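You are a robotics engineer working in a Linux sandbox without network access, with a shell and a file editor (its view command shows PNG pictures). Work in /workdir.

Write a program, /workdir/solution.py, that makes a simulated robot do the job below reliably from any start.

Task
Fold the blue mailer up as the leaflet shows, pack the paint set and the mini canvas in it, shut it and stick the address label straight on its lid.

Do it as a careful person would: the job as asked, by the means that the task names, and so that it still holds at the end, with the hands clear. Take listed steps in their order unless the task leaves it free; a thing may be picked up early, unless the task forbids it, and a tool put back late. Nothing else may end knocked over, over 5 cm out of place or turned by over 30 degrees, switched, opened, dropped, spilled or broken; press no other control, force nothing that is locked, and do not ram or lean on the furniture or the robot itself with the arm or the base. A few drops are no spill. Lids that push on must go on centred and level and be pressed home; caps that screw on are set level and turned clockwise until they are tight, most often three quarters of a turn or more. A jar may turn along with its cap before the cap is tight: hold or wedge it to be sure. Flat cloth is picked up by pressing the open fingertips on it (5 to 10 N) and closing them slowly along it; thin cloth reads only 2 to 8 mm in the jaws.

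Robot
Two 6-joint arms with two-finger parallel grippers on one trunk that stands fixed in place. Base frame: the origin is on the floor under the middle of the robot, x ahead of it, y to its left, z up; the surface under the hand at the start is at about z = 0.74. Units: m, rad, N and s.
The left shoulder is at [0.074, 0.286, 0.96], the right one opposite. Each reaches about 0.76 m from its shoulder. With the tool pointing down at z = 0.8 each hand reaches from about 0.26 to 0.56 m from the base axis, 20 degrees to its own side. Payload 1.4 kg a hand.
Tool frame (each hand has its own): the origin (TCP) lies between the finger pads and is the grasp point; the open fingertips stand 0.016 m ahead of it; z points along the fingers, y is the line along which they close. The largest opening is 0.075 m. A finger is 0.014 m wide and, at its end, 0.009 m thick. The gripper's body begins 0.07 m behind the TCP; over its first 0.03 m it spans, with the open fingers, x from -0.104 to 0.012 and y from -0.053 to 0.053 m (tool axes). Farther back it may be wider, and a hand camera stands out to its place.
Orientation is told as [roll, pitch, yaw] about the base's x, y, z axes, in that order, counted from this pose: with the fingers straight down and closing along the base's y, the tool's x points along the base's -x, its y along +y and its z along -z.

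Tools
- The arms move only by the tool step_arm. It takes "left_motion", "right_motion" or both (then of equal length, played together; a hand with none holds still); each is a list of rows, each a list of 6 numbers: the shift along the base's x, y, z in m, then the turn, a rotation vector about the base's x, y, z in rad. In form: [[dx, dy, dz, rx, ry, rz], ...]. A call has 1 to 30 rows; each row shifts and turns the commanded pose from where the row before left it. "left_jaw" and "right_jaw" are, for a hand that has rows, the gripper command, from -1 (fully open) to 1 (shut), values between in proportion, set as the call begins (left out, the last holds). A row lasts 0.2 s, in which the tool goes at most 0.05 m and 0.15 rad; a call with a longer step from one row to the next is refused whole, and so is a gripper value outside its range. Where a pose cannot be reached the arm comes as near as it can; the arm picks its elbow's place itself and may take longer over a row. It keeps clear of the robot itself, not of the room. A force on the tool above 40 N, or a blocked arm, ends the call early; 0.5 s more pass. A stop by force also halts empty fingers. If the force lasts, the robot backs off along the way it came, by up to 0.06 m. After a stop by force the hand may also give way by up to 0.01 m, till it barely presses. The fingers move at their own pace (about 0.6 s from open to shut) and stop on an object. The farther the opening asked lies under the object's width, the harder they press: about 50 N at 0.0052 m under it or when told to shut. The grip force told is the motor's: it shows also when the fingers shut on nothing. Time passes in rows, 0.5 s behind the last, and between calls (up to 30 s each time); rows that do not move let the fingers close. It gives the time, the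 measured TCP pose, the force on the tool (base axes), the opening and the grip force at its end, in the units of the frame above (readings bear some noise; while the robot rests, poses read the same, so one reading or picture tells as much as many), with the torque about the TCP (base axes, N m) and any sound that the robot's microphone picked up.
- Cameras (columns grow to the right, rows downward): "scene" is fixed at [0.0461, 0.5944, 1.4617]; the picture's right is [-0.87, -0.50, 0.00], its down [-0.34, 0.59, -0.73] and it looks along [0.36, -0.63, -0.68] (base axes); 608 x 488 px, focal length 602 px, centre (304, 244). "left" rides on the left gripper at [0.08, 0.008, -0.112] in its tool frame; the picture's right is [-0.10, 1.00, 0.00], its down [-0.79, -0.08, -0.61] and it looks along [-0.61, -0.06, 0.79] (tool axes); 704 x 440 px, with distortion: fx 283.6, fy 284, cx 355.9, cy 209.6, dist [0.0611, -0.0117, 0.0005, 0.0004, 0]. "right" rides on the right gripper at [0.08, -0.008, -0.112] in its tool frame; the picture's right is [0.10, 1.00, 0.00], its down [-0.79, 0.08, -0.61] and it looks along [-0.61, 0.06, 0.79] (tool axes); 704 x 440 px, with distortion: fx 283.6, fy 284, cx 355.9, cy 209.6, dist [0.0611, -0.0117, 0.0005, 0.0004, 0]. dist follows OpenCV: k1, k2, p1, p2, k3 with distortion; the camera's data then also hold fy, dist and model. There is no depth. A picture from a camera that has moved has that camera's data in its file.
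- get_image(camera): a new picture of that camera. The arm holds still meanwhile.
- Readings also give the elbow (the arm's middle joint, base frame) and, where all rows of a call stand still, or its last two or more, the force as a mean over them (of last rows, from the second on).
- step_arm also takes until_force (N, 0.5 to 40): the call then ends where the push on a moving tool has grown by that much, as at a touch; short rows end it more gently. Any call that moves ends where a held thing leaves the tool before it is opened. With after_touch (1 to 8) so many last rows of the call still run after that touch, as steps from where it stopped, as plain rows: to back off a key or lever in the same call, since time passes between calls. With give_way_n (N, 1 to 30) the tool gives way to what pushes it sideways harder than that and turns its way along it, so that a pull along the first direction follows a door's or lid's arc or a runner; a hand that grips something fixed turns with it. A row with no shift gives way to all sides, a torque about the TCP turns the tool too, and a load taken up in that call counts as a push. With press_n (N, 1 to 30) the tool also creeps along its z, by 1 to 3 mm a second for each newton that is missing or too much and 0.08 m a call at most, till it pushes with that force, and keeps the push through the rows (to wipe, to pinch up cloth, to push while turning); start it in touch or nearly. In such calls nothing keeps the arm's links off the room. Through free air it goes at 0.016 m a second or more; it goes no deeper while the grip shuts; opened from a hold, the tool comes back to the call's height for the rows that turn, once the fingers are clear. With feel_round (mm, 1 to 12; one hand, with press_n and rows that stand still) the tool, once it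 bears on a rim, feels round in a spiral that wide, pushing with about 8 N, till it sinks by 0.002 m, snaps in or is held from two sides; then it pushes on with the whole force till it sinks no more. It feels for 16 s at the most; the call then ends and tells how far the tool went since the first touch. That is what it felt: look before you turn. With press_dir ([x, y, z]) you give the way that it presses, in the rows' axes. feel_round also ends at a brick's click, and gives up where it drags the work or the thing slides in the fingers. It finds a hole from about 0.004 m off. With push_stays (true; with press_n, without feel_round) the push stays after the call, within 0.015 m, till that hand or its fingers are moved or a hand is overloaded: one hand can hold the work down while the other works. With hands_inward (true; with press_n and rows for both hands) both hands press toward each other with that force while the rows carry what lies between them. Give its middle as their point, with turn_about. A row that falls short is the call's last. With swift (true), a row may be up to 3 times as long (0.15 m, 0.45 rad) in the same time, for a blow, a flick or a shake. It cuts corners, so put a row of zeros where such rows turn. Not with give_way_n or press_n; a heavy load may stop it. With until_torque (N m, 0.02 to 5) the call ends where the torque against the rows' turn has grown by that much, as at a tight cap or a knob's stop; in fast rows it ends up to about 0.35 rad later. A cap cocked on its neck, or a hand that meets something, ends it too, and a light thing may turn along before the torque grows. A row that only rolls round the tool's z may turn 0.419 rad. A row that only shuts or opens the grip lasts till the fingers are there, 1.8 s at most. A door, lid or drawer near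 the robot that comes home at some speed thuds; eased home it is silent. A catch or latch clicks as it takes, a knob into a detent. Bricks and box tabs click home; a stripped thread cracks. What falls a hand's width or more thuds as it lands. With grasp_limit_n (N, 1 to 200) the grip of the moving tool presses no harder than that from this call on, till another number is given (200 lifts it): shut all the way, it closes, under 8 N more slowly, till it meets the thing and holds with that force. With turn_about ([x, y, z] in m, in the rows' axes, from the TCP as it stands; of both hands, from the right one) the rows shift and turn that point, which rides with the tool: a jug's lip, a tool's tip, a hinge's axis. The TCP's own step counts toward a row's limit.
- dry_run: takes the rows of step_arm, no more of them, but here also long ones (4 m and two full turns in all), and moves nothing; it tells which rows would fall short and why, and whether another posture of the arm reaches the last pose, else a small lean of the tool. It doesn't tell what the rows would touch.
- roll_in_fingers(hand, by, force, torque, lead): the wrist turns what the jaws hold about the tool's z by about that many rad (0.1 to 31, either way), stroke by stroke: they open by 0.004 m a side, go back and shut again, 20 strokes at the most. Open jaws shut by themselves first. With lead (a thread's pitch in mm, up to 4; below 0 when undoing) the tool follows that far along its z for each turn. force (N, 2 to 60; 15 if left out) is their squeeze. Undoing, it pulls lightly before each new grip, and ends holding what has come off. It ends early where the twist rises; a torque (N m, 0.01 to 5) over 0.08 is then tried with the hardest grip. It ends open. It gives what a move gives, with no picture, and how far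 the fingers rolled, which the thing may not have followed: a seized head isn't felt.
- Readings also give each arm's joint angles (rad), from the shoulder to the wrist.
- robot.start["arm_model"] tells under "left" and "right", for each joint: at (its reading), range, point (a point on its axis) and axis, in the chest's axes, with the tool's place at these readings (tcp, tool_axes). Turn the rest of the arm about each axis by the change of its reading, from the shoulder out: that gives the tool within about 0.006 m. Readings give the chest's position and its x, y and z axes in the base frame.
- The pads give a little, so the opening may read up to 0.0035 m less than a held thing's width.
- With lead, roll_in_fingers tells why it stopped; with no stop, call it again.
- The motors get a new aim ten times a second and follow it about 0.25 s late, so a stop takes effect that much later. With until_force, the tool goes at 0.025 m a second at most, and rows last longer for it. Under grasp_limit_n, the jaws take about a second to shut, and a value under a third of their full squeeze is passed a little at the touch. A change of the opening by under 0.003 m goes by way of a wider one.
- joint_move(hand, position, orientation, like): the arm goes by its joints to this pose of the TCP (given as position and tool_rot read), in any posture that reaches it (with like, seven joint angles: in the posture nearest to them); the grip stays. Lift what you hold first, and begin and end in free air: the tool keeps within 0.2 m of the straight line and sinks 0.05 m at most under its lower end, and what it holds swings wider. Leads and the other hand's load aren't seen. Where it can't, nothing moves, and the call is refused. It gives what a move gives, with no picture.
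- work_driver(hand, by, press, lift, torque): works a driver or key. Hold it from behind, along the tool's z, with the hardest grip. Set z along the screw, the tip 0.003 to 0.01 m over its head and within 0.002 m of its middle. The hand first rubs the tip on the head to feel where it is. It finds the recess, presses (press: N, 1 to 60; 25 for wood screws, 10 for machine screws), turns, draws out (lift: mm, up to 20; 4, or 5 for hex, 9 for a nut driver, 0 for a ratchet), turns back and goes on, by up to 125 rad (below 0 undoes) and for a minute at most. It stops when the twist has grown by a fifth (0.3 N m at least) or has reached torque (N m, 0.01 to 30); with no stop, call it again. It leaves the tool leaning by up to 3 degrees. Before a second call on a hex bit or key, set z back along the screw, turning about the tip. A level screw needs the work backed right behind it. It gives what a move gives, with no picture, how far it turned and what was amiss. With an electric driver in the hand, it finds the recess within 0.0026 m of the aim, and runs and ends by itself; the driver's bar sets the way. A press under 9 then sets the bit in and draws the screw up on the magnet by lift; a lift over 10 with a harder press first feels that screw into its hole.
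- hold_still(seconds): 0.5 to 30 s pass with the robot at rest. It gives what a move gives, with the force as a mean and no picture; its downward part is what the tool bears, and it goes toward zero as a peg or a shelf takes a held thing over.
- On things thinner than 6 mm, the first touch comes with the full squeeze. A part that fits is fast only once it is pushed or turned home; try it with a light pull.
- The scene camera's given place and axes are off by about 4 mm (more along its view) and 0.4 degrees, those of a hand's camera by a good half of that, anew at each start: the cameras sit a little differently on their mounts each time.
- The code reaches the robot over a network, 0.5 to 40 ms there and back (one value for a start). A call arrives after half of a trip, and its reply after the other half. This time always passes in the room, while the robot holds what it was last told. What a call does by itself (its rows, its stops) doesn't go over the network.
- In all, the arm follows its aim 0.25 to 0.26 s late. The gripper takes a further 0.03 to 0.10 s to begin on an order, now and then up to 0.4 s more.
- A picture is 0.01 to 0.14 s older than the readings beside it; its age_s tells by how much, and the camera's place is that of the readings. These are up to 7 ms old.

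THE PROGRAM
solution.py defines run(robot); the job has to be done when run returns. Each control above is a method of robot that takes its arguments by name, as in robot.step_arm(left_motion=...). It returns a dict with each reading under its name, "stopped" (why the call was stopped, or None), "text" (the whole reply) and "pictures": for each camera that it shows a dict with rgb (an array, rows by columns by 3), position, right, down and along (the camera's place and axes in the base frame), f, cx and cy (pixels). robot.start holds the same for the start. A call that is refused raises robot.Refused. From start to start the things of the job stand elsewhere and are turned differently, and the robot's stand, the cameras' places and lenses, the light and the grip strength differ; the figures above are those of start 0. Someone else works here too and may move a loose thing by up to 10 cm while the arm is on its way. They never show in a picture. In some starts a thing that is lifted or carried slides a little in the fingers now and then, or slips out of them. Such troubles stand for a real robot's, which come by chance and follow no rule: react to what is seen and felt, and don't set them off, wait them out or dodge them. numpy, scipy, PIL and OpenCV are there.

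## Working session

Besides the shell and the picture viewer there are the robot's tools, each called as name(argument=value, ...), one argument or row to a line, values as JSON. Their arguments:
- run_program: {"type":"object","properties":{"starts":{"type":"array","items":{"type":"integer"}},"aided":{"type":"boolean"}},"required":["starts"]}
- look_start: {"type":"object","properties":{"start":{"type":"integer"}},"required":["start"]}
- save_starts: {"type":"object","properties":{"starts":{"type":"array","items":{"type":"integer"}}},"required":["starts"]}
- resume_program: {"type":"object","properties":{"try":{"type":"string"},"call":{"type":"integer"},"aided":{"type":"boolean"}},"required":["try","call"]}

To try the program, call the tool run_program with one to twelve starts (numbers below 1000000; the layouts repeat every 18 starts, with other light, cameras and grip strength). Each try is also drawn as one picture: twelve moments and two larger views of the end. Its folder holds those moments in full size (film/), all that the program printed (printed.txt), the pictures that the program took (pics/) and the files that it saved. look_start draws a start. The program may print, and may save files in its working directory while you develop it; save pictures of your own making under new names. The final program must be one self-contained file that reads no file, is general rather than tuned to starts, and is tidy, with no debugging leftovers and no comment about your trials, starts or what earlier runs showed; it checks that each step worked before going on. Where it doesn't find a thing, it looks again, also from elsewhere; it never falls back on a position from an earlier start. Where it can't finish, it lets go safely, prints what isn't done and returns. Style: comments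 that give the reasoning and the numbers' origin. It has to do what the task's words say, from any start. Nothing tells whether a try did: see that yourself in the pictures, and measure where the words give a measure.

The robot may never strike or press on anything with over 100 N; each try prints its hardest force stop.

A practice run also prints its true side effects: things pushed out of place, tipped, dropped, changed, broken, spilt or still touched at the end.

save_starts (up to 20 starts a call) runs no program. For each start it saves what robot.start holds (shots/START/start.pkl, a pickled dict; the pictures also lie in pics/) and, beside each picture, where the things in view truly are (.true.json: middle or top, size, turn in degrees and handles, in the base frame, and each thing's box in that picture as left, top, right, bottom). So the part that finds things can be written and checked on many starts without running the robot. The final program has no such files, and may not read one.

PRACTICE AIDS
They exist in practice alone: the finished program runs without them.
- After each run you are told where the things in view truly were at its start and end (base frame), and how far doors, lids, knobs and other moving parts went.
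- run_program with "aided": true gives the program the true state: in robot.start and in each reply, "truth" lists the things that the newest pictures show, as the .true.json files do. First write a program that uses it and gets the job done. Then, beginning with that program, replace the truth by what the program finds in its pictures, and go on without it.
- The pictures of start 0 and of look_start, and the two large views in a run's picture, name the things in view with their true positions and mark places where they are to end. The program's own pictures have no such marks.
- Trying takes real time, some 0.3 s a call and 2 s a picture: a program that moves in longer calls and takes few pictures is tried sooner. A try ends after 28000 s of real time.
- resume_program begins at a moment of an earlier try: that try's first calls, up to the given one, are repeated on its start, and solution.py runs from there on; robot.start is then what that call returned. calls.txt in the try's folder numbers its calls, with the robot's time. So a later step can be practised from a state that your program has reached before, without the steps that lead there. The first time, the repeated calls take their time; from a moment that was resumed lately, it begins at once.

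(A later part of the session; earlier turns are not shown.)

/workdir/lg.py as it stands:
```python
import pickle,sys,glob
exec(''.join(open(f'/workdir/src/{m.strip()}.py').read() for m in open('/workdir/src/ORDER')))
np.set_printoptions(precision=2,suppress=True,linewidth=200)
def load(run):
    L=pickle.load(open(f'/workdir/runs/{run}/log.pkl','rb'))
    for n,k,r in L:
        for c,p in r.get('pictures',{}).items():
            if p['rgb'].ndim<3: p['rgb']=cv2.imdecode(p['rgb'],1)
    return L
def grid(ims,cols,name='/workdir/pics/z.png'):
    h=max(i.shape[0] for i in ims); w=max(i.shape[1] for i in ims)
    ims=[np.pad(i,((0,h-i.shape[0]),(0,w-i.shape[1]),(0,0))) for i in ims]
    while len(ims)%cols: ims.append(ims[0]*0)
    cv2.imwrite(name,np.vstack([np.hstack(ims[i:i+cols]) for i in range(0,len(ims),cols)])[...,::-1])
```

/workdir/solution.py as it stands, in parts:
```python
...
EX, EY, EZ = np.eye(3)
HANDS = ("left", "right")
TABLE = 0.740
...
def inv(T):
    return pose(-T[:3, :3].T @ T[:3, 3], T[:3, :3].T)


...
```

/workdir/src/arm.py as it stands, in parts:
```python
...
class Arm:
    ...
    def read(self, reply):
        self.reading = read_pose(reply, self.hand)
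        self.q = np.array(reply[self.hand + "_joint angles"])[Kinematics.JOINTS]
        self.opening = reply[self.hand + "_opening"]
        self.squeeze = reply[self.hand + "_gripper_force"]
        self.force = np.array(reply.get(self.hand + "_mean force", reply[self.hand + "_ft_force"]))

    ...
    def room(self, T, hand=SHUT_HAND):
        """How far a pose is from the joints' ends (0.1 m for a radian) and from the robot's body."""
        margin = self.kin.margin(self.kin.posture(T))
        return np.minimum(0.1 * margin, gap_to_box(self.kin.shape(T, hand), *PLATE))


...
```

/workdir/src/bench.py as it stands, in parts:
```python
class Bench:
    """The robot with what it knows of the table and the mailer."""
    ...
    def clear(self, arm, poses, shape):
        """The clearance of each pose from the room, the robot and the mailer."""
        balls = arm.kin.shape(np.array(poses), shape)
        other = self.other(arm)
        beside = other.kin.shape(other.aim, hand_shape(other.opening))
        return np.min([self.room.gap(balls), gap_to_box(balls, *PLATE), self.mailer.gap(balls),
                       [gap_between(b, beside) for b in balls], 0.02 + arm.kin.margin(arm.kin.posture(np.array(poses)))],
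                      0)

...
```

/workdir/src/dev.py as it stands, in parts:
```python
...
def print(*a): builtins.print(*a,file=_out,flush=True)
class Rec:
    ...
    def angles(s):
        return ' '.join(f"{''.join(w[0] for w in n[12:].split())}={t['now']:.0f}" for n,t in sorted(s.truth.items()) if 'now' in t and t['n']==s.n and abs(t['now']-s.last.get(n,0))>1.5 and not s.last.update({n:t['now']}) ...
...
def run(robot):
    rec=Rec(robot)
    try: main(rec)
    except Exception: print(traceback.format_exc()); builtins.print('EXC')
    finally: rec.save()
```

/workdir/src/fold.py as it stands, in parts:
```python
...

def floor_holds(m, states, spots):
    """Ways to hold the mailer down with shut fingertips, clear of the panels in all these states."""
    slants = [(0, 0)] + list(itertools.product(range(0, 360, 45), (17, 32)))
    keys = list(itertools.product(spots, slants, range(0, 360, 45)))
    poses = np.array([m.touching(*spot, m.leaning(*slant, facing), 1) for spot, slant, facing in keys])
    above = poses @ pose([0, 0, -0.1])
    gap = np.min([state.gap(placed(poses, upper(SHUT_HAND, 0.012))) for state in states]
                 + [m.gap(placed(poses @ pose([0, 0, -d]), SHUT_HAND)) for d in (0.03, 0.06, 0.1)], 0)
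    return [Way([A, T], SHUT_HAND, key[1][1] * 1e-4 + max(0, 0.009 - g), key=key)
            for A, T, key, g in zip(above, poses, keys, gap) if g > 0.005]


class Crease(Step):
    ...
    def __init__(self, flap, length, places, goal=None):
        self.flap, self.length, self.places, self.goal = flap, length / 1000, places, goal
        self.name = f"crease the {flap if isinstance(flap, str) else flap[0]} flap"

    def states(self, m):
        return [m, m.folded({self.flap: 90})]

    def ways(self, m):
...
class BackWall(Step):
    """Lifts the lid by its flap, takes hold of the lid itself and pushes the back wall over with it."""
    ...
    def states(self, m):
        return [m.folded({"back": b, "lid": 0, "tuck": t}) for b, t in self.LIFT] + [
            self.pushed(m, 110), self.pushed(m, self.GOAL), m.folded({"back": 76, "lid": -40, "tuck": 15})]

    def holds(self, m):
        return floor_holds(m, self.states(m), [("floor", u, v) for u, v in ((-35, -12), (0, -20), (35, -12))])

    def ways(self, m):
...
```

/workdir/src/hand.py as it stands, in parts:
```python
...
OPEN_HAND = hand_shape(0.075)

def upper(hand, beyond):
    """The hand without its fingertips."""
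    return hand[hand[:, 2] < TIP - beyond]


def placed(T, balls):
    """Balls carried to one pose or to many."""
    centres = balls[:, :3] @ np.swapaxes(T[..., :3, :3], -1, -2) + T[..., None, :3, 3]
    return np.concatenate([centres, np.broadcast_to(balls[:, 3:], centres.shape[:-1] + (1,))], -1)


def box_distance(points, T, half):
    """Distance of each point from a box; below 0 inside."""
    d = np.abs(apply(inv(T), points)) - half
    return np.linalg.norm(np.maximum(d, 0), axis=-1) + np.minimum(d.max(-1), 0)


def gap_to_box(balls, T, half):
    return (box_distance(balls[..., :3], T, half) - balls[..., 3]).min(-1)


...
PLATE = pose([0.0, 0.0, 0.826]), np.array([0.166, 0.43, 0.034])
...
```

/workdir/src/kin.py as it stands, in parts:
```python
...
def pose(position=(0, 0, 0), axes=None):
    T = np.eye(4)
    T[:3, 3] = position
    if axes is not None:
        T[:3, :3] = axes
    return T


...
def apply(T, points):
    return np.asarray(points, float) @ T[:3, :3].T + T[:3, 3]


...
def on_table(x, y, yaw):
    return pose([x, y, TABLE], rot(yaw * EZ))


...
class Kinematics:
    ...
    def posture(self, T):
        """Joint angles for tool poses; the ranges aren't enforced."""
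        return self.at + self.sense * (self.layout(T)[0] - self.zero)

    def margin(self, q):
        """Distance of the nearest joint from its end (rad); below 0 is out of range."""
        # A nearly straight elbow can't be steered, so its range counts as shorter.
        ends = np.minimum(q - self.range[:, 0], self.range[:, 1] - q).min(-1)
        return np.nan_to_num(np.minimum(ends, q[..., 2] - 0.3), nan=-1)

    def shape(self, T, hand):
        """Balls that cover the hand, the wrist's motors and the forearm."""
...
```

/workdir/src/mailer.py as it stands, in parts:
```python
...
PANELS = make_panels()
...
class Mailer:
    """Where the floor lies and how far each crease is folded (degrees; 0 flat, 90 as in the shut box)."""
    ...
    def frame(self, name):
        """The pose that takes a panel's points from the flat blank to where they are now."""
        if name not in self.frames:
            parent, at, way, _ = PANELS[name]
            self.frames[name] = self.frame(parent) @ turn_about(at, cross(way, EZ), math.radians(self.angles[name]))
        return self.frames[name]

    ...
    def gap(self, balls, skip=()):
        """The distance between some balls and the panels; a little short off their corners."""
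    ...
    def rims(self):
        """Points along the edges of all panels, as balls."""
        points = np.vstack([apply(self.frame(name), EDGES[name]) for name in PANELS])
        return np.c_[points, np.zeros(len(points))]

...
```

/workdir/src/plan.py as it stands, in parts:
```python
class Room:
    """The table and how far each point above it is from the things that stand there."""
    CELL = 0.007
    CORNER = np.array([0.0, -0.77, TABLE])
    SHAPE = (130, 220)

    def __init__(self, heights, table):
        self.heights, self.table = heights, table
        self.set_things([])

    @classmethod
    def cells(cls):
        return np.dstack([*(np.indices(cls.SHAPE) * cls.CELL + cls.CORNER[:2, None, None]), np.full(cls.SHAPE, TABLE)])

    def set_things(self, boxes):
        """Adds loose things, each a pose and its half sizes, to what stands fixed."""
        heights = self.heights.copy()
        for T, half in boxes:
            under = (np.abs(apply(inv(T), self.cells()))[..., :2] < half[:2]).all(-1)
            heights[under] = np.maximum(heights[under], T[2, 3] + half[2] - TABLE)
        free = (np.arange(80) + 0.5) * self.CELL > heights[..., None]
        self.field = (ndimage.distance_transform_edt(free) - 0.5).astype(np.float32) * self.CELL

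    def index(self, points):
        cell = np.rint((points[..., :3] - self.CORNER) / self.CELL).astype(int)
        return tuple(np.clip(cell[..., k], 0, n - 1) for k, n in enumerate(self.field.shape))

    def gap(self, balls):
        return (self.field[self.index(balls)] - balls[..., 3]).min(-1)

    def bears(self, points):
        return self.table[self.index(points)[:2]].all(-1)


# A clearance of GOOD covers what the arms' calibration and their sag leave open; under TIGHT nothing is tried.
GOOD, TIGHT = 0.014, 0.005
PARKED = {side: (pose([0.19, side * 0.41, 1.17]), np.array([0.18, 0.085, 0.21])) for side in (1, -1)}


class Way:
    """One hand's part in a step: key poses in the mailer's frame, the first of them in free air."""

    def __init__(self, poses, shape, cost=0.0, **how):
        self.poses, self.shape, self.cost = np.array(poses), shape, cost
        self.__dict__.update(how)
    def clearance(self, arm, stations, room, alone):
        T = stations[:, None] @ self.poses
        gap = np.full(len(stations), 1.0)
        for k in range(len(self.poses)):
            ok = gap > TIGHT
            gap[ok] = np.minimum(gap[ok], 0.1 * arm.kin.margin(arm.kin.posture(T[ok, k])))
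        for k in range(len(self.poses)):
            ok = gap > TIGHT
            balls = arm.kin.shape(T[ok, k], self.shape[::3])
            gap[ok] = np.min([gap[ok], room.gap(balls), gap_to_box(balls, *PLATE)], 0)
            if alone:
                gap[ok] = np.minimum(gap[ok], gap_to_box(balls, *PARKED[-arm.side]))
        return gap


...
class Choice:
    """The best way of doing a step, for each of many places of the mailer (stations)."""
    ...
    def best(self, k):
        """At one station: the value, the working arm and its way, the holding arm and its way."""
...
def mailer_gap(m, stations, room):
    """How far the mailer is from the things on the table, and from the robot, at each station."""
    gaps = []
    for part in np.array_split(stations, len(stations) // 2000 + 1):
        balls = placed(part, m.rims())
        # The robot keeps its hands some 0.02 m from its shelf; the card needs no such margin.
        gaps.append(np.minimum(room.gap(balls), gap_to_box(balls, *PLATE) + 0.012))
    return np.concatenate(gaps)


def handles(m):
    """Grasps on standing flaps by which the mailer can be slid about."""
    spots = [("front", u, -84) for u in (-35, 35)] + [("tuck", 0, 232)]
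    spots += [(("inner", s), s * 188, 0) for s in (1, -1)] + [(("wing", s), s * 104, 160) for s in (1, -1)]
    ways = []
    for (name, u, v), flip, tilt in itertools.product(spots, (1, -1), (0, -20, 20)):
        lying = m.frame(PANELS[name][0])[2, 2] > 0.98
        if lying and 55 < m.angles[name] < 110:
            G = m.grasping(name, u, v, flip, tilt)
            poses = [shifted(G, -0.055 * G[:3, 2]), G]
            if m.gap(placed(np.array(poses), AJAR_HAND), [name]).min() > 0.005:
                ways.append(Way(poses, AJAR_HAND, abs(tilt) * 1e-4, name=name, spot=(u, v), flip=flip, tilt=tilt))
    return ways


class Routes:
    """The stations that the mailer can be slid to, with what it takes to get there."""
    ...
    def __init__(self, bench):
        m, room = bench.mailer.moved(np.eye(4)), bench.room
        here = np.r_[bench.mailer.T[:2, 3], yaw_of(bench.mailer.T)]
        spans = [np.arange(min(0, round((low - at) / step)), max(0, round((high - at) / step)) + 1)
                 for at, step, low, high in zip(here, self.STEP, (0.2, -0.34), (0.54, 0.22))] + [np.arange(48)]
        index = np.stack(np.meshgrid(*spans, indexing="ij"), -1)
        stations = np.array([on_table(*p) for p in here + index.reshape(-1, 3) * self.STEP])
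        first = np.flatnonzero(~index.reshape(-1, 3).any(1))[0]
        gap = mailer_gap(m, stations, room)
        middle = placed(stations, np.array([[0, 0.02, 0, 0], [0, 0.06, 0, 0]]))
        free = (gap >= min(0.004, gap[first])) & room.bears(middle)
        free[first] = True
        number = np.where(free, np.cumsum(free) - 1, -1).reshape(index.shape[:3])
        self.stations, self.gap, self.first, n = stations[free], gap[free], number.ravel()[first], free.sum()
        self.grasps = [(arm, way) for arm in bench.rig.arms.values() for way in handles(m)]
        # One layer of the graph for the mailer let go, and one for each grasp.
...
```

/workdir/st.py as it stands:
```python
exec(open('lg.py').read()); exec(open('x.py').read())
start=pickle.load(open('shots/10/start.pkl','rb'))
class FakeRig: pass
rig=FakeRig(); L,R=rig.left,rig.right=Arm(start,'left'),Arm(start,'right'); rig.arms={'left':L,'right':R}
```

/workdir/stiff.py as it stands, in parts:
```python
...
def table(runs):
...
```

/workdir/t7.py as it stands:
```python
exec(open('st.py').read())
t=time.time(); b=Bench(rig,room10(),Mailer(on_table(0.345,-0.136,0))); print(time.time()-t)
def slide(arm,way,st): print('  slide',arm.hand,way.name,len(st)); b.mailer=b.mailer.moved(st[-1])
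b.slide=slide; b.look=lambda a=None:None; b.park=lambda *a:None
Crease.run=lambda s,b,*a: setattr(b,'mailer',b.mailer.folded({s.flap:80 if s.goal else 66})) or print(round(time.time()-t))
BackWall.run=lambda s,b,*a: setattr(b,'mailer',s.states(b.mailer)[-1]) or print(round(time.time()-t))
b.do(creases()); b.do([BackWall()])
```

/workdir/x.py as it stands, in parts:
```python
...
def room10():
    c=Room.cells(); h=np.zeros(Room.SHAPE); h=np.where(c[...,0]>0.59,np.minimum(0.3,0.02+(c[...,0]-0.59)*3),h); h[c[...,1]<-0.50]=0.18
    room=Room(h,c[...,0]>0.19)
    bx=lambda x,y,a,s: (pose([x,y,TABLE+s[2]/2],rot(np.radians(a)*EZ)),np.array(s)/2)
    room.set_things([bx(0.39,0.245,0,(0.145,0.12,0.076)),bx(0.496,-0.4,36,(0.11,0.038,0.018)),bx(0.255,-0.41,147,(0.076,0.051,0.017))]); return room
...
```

```bash
cd /workdir && cat > t8.py <<'E'
exec(open('st.py').read())
import cProfile,pstats
ang={'front':78,'tuck':66,('inner',1):66,('inner',-1):66,('wing',1):88,('wing',-1):88}
b=Bench(rig,room10(),Mailer(on_table(0.34,-0.105,np.radians(-25)),ang))
s=BackWall(); c=Choice(s,b,b.mailer.T[None]); print(len(c.ways),len(c.holds),c.space,c.work[...,0]*1000,(c.hold[...,0]>0.01).sum(1),c.best(0)[0])
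for w in c.ways[:6]:
    T=b.mailer.T@w.poses; balls=L.kin.shape(T,w.shape); print(w.u,w.flip,w.tilt,L.kin.margin(L.kin.posture(T)),b.room.gap(balls).min(),gap_to_box(balls,*PLATE).min())
print([h.key for h,v in zip(c.holds,c.hold[1,:,0]) if v>0.01])
cProfile.run('r=Routes(b)','/tmp/p'); pstats.Stats('/tmp/p').sort_stats('tottime').print_stats(8); print(len(r.stations),len(r.grasps))
E
python3 t8.py | grep -v '^$'
```

```text
12 4 [0.02] [[ -91.55  -82.87 -109.57    8.57 -102.     -2.6   -93.57  -84.08 -108.42 -100.   -102.     15.61]
 [-100.   -102.   -102.   -100.   -102.   -102.   -100.   -102.   -102.   -100.   -102.   -102.  ]] [1 2] 0.0045446820325984105
-25 1 0 [-0.92 -0.99 -0.95 -0.89 -0.7  -0.81 -0.72 -0.69 -0.78] -0.010500000108033418 0.10355645286995274
-25 1 -20 [-0.81 -0.86 -0.98 -0.95 -0.83 -1.08 -0.93 -0.93 -1.  ] -0.0006005049385130407 0.13929008823545624
-25 1 20 [-1.08 -1.   -0.94 -0.84 -0.6  -0.56 -0.54 -0.49 -0.6 ] -0.010500000108033418 0.06948877704309224
-25 -1 0 [0.53 0.72 0.71 0.42 0.23 0.54 0.49 0.61 0.09] 0.01473885889351368 0.13667895001023583
-25 -1 -20 [-1.   -0.05 -0.01 -1.   -1.   -1.   -1.   -1.   -1.  ] -0.010499999493360522 0.15390952226873592
-25 -1 20 [1.06 1.1  1.11 0.97 0.79 1.11 1.06 1.2  0.73] -0.0006005049385130407 0.08123335365257653
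[(('floor', -35, -12), (225, 17), 180), (('floor', -35, -12), (270, 17), 180)]
Mon Dec 21 14:37:03 2026    /tmp/p
         615806 function calls (615742 primitive calls) in 19.033 seconds
   Ordered by: internal time
   List reduced from 257 to 8 due to restriction <8>
   ncalls  tottime  percall  cumtime  percall filename:lineno(function)
     6823    5.489    0.001    5.489    0.001 {method 'reduce' of 'numpy.ufunc' objects}
      275    1.554    0.006    1.571    0.006 <string>:279(placed)
     2160    1.258    0.001    1.259    0.001 <string>:58(apply)
      358    1.162    0.003    9.215    0.026 <string>:285(box_distance)
      191    1.049    0.005    1.501    0.008 <string>:867(index)
    43156    0.975    0.000    0.975    0.000 {Rodrigues}
      190    0.713    0.004    2.270    0.012 <string>:871(gap)
11467 84
```

```bash
cd /workdir && python3 - <<'E'
s=open('src/plan.py').read()
i=s.index('    def __init__(self, heights'); j=s.index('# A clearance')
s=s[:i]+'''    def __init__(self, heights, table):
        self.heights, self.table = heights, table
        points = self.cells()[:, :, None] + (np.arange(self.LEVELS) * self.CELL)[:, None] * EZ
        plate = box_distance(points, *PLATE)
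        # What else each kind of thing must keep off: a hand that works alone has the other arm parked beside it.
        # The shelf's size includes the margin that the robot keeps with its hands, which the card doesn't need.
        self.robot = {"card": plate + 0.012, "hand": plate} | {
            hand: np.minimum(plate, box_distance(points, pose([0.19, -side * 0.41, 1.17]), [0.18, 0.085, 0.21]))
            for hand, side in zip(HANDS, (1, -1))}
        self.set_things([])

    @classmethod
    def cells(cls):
        return np.dstack([*(np.indices(cls.SHAPE) * cls.CELL + cls.CORNER[:2, None, None]), np.full(cls.SHAPE, TABLE)])

    def set_things(self, boxes):
        """Adds loose things, each a pose and its half sizes, to what stands fixed."""
        heights = self.heights.copy()
        for T, half in boxes:
            under = (np.abs(apply(inv(T), self.cells()))[..., :2] < half[:2]).all(-1)
            heights[under] = np.maximum(heights[under], T[2, 3] + half[2] - TABLE)
        free = (np.arange(self.LEVELS) + 0.5) * self.CELL > heights[..., None]
        field = (ndimage.distance_transform_edt(free) - 0.5) * self.CELL
        self.fields = {kind: np.minimum(field, near).astype(np.float32).ravel() for kind, near in self.robot.items()}

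    def index(self, points, axis):
        cell = ((points[..., axis] - self.CORNER[axis]) / self.CELL + 0.5).astype(np.int32)
        return np.clip(cell, 0, (*self.SHAPE, self.LEVELS)[axis] - 1)

    def gap(self, balls, kind="hand"):
        flat = (self.index(balls, 0) * self.SHAPE[1] + self.index(balls, 1)) * self.LEVELS + self.index(balls, 2)
        return (self.fields[kind][flat] - balls[..., 3]).min(-1)

    def bears(self, points):
        return self.table[self.index(points, 0), self.index(points, 1)].all(-1)


'''+s[j:]
s=s.replace('''    SHAPE = (130, 220)
''','''    SHAPE, LEVELS = (130, 220), 80
''')
s=s.replace('''PARKED = {side: (pose([0.19, side * 0.41, 1.17]), np.array([0.18, 0.085, 0.21])) for side in (1, -1)}
''','')
s=s.replace('''            balls = arm.kin.shape(T[ok, k], self.shape[::3])
            gap[ok] = np.min([gap[ok], room.gap(balls), gap_to_box(balls, *PLATE)], 0)
            if alone:
                gap[ok] = np.minimum(gap[ok], gap_to_box(balls, *PARKED[-arm.side]))
''','''            balls = arm.kin.shape(T[ok, k], self.shape[outer_balls()])
            gap[ok] = np.minimum(gap[ok], room.gap(balls, arm.hand if alone else "hand"))
''')
s=s.replace('''        balls = placed(part, m.rims())
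        # The robot keeps its hands some 0.02 m from its shelf; the card needs no such margin.
        gaps.append(np.minimum(room.gap(balls), gap_to_box(balls, *PLATE) + 0.012))
''','''        gaps.append(room.gap(placed(part, rims), "card"))
''').replace('''    gaps = []
    for part''','''    gaps, rims = [], m.rims()
    for part''')
s=s.replace("outer_balls()","OUTERMOST")
s=s.replace('''        stations = np.array([on_table(*p) for p in here + index.reshape(-1, 3) * self.STEP])
''','''        places = here + index.reshape(-1, 3) * self.STEP
        stations = np.array([on_table(0, 0, yaw) for yaw in places[:48, 2]])[index[..., 2].ravel()]
        stations[:, :2, 3] = places[:, :2]
''')
s=s.replace('''    for (name, u, v), flip, tilt in itertools.product(spots, (1, -1), (0, -20, 20)):
        lying = m.frame(PANELS[name][0])[2, 2] > 0.98
        if lying and 55 < m.angles[name] < 110:''','''    spots = [(name, u, v) for name, u, v in spots if m.frame(PANELS[name][0])[2, 2] > 0.98 and 55 < m.angles[name] < 110]
    for (name, u, v), flip, tilt in itertools.product(spots, (1, -1), (0, -20, 20) if len(spots) < 4 else (0,)):
        if True:''')
open('src/plan.py','w').write(s)
s=open('src/hand.py').read()
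s=s.replace('''def upper(''','''def outermost(hand, count):
    """Some of the balls, far apart: enough to keep a hand off large things."""
    picked = [len(hand) - 1]
    while len(picked) < count:
        picked.append(cdist(hand[:, :3], hand[picked, :3]).min(1).argmax())
    return picked


OUTERMOST = outermost(OPEN_HAND, 40)


def upper(''')
open('src/hand.py','w').write(s)
s=open('src/bench.py').read()
s=s.replace("self.room.gap(balls), gap_to_box(balls, *PLATE), ","self.room.gap(balls), ")
open('src/bench.py','w').write(s)
s=open('src/fold.py').read()
s=s.replace('''def floor_holds(m, states, spots):''','''SLANTS = [(0, 0)] + list(itertools.product(range(0, 360, 45), (17, 32)))


def floor_holds(m, states, spots, slants=SLANTS, facings=range(0, 360, 45)):''').replace('''    slants = [(0, 0)] + list(itertools.product(range(0, 360, 45), (17, 32)))
    keys = list(itertools.product(spots, slants, range(0, 360, 45)))''','''    keys = list(itertools.product(spots, slants, facings))''')
s=s.replace('''        return floor_holds(m, self.states(m), [("floor", u, v) for u, v in ((-35, -12), (0, -20), (35, -12))])''','''        # Only a slot is left between the two walls, so the fingers stand with their thin way across it.
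        slants = [(math.degrees(math.atan2(v, u)), math.hypot(u, v)) for u in (-30, -15, 0, 15, 30) for v in (-11, -18)]
        return floor_holds(m, self.states(m), [("floor", u, v) for u in (-45, -15, 15, 45) for v in (-10, -18)], slants,
                           (0, 180))''')
open('src/fold.py','w').write(s)
E
sed -i '/^for w in c.ways/,+1d' t8.py; python3 t8.py | grep -v '^$' | cut -c1-1200; python3 t7.py
```

```text
12 8 [0.02] [[ -91.55  -82.87 -109.57    8.57 -102.     12.74  -93.57  -84.08 -108.42 -100.   -102.     14.  ]
 [-100.   -102.   -102.   -100.   -102.   -102.   -100.   -102.   -102.   -100.   -102.   -102.  ]] [1 3] 0.005331371629134984
[(('floor', -45, -10), (-90.0, 18.0), 180), (('floor', -45, -18), (-90.0, 11.0), 180), (('floor', -15, -18), (-143.74616226255523, 18.601075237738275), 180)]
Mon Dec 21 14:38:12 2026    /tmp/p
         74463 function calls (74399 primitive calls) in 1.536 seconds
   Ordered by: internal time
   List reduced from 254 to 8 due to restriction <8>
   ncalls  tottime  percall  cumtime  percall filename:lineno(function)
      107    0.412    0.004    0.416    0.004 <string>:290(placed)
      236    0.176    0.001    0.239    0.001 <string>:886(index)
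       78    0.157    0.002    0.420    0.005 <string>:890(gap)
     1885    0.144    0.000    0.144    0.000 {method 'reduce' of 'numpy.ufunc' objects}
      112    0.129    0.001    0.320    0.003 <string>:142(layout)
        1    0.086    0.086    1.535    1.535 <string>:1017(__init__)
       28    0.069    0.002    0.959    0.034 <string>:909(clearance)
       56    0.057    0.001    0.395    0.007 <string>:175(shape)
11467 28
4.526418447494507
-- crease the front flap right {'cost': 0.0, 'along': 30, 'flip': -1} None
5
-- crease the wing flap left {'cost': 0.0, 'along': 163.7, 'flip': 1} None
5
-- crease the tuck flap right {'cost': 0.0, 'along': -25, 'flip': 1} None
5
station [ 0.34 -0.14] -68 [   25.5    25.5 -1000. ] 34.0
  slide right front 10
-- crease the inner flap right {'cost': 0.0, 'along': 22, 'flip': -1} None
7
-- crease the inner flap right {'cost': 0.0, 'along': 22, 'flip': 1} None
7
station [ 0.34 -0.06] -143 [22.08] 37.071
  slide right front 11
-- crease the wing flap right {'cost': 0.0, 'along': 163.7, 'flip': -1} None
9Traceback (most recent call last):
  File "/workdir/t7.py", line 7, in <module>
    b.do(creases()); b.do([BackWall()])
                     ~~~~^^^^^^^^^^^^^^
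  File "<string>", line 1162, in do
  File "<string>", line 1149, in arrange
Trouble: there is no room to fold the back wall
```

```bash
cd /workdir; ls; wc -l src/*; cat b; cat o
```

```text
b
build.py
cal0.py
cal3.py
cal_003_start0.pkl
cal_003_start7.pkl
e20.py
e21.py
e22.py
e23.py
e24.py
e25.py
e26.py
e27.py
e28.py
e29.py
e30.py
e31.py
e32.py
e33.py
e34.py
e35.py
e36.py
fix_003_start0.pkl
fix_003_start7.pkl
fs.py
geo0.py
guard.py
lg.py
maps.py
mock.py
o
old
pics
reach.py
replay.py
runs
rv.py
s7.py
shots
solution.py
src
st.py
start0
stiff.py
t1.py
t2.py
t3.py
t4.py
t5.py
t6.py
t7.py
t8.py
util.py
x.py
x_old.py
   10 src/ORDER
  187 src/arm.py
  135 src/bench.py
  124 src/blank.py
   45 src/dev.py
  238 src/fold.py
   84 src/hand.py
  182 src/kin.py
  126 src/mailer.py
  207 src/plan.py
   50 src/see.py
   99 src/survey.py
 1487 total
#!/bin/bash
# b eN [run mark]
e=$1; shift; cat x.py $e.py > /tmp/exp.py; python3 build.py /tmp/exp.py "$@"
#!/bin/bash
# print out.txt of the last run(s)
n=$(ls runs|tail -1|cut -c1-3); for d in runs/${1:-$n}_*; do echo "## $d"; cat $d/out.txt; done
```

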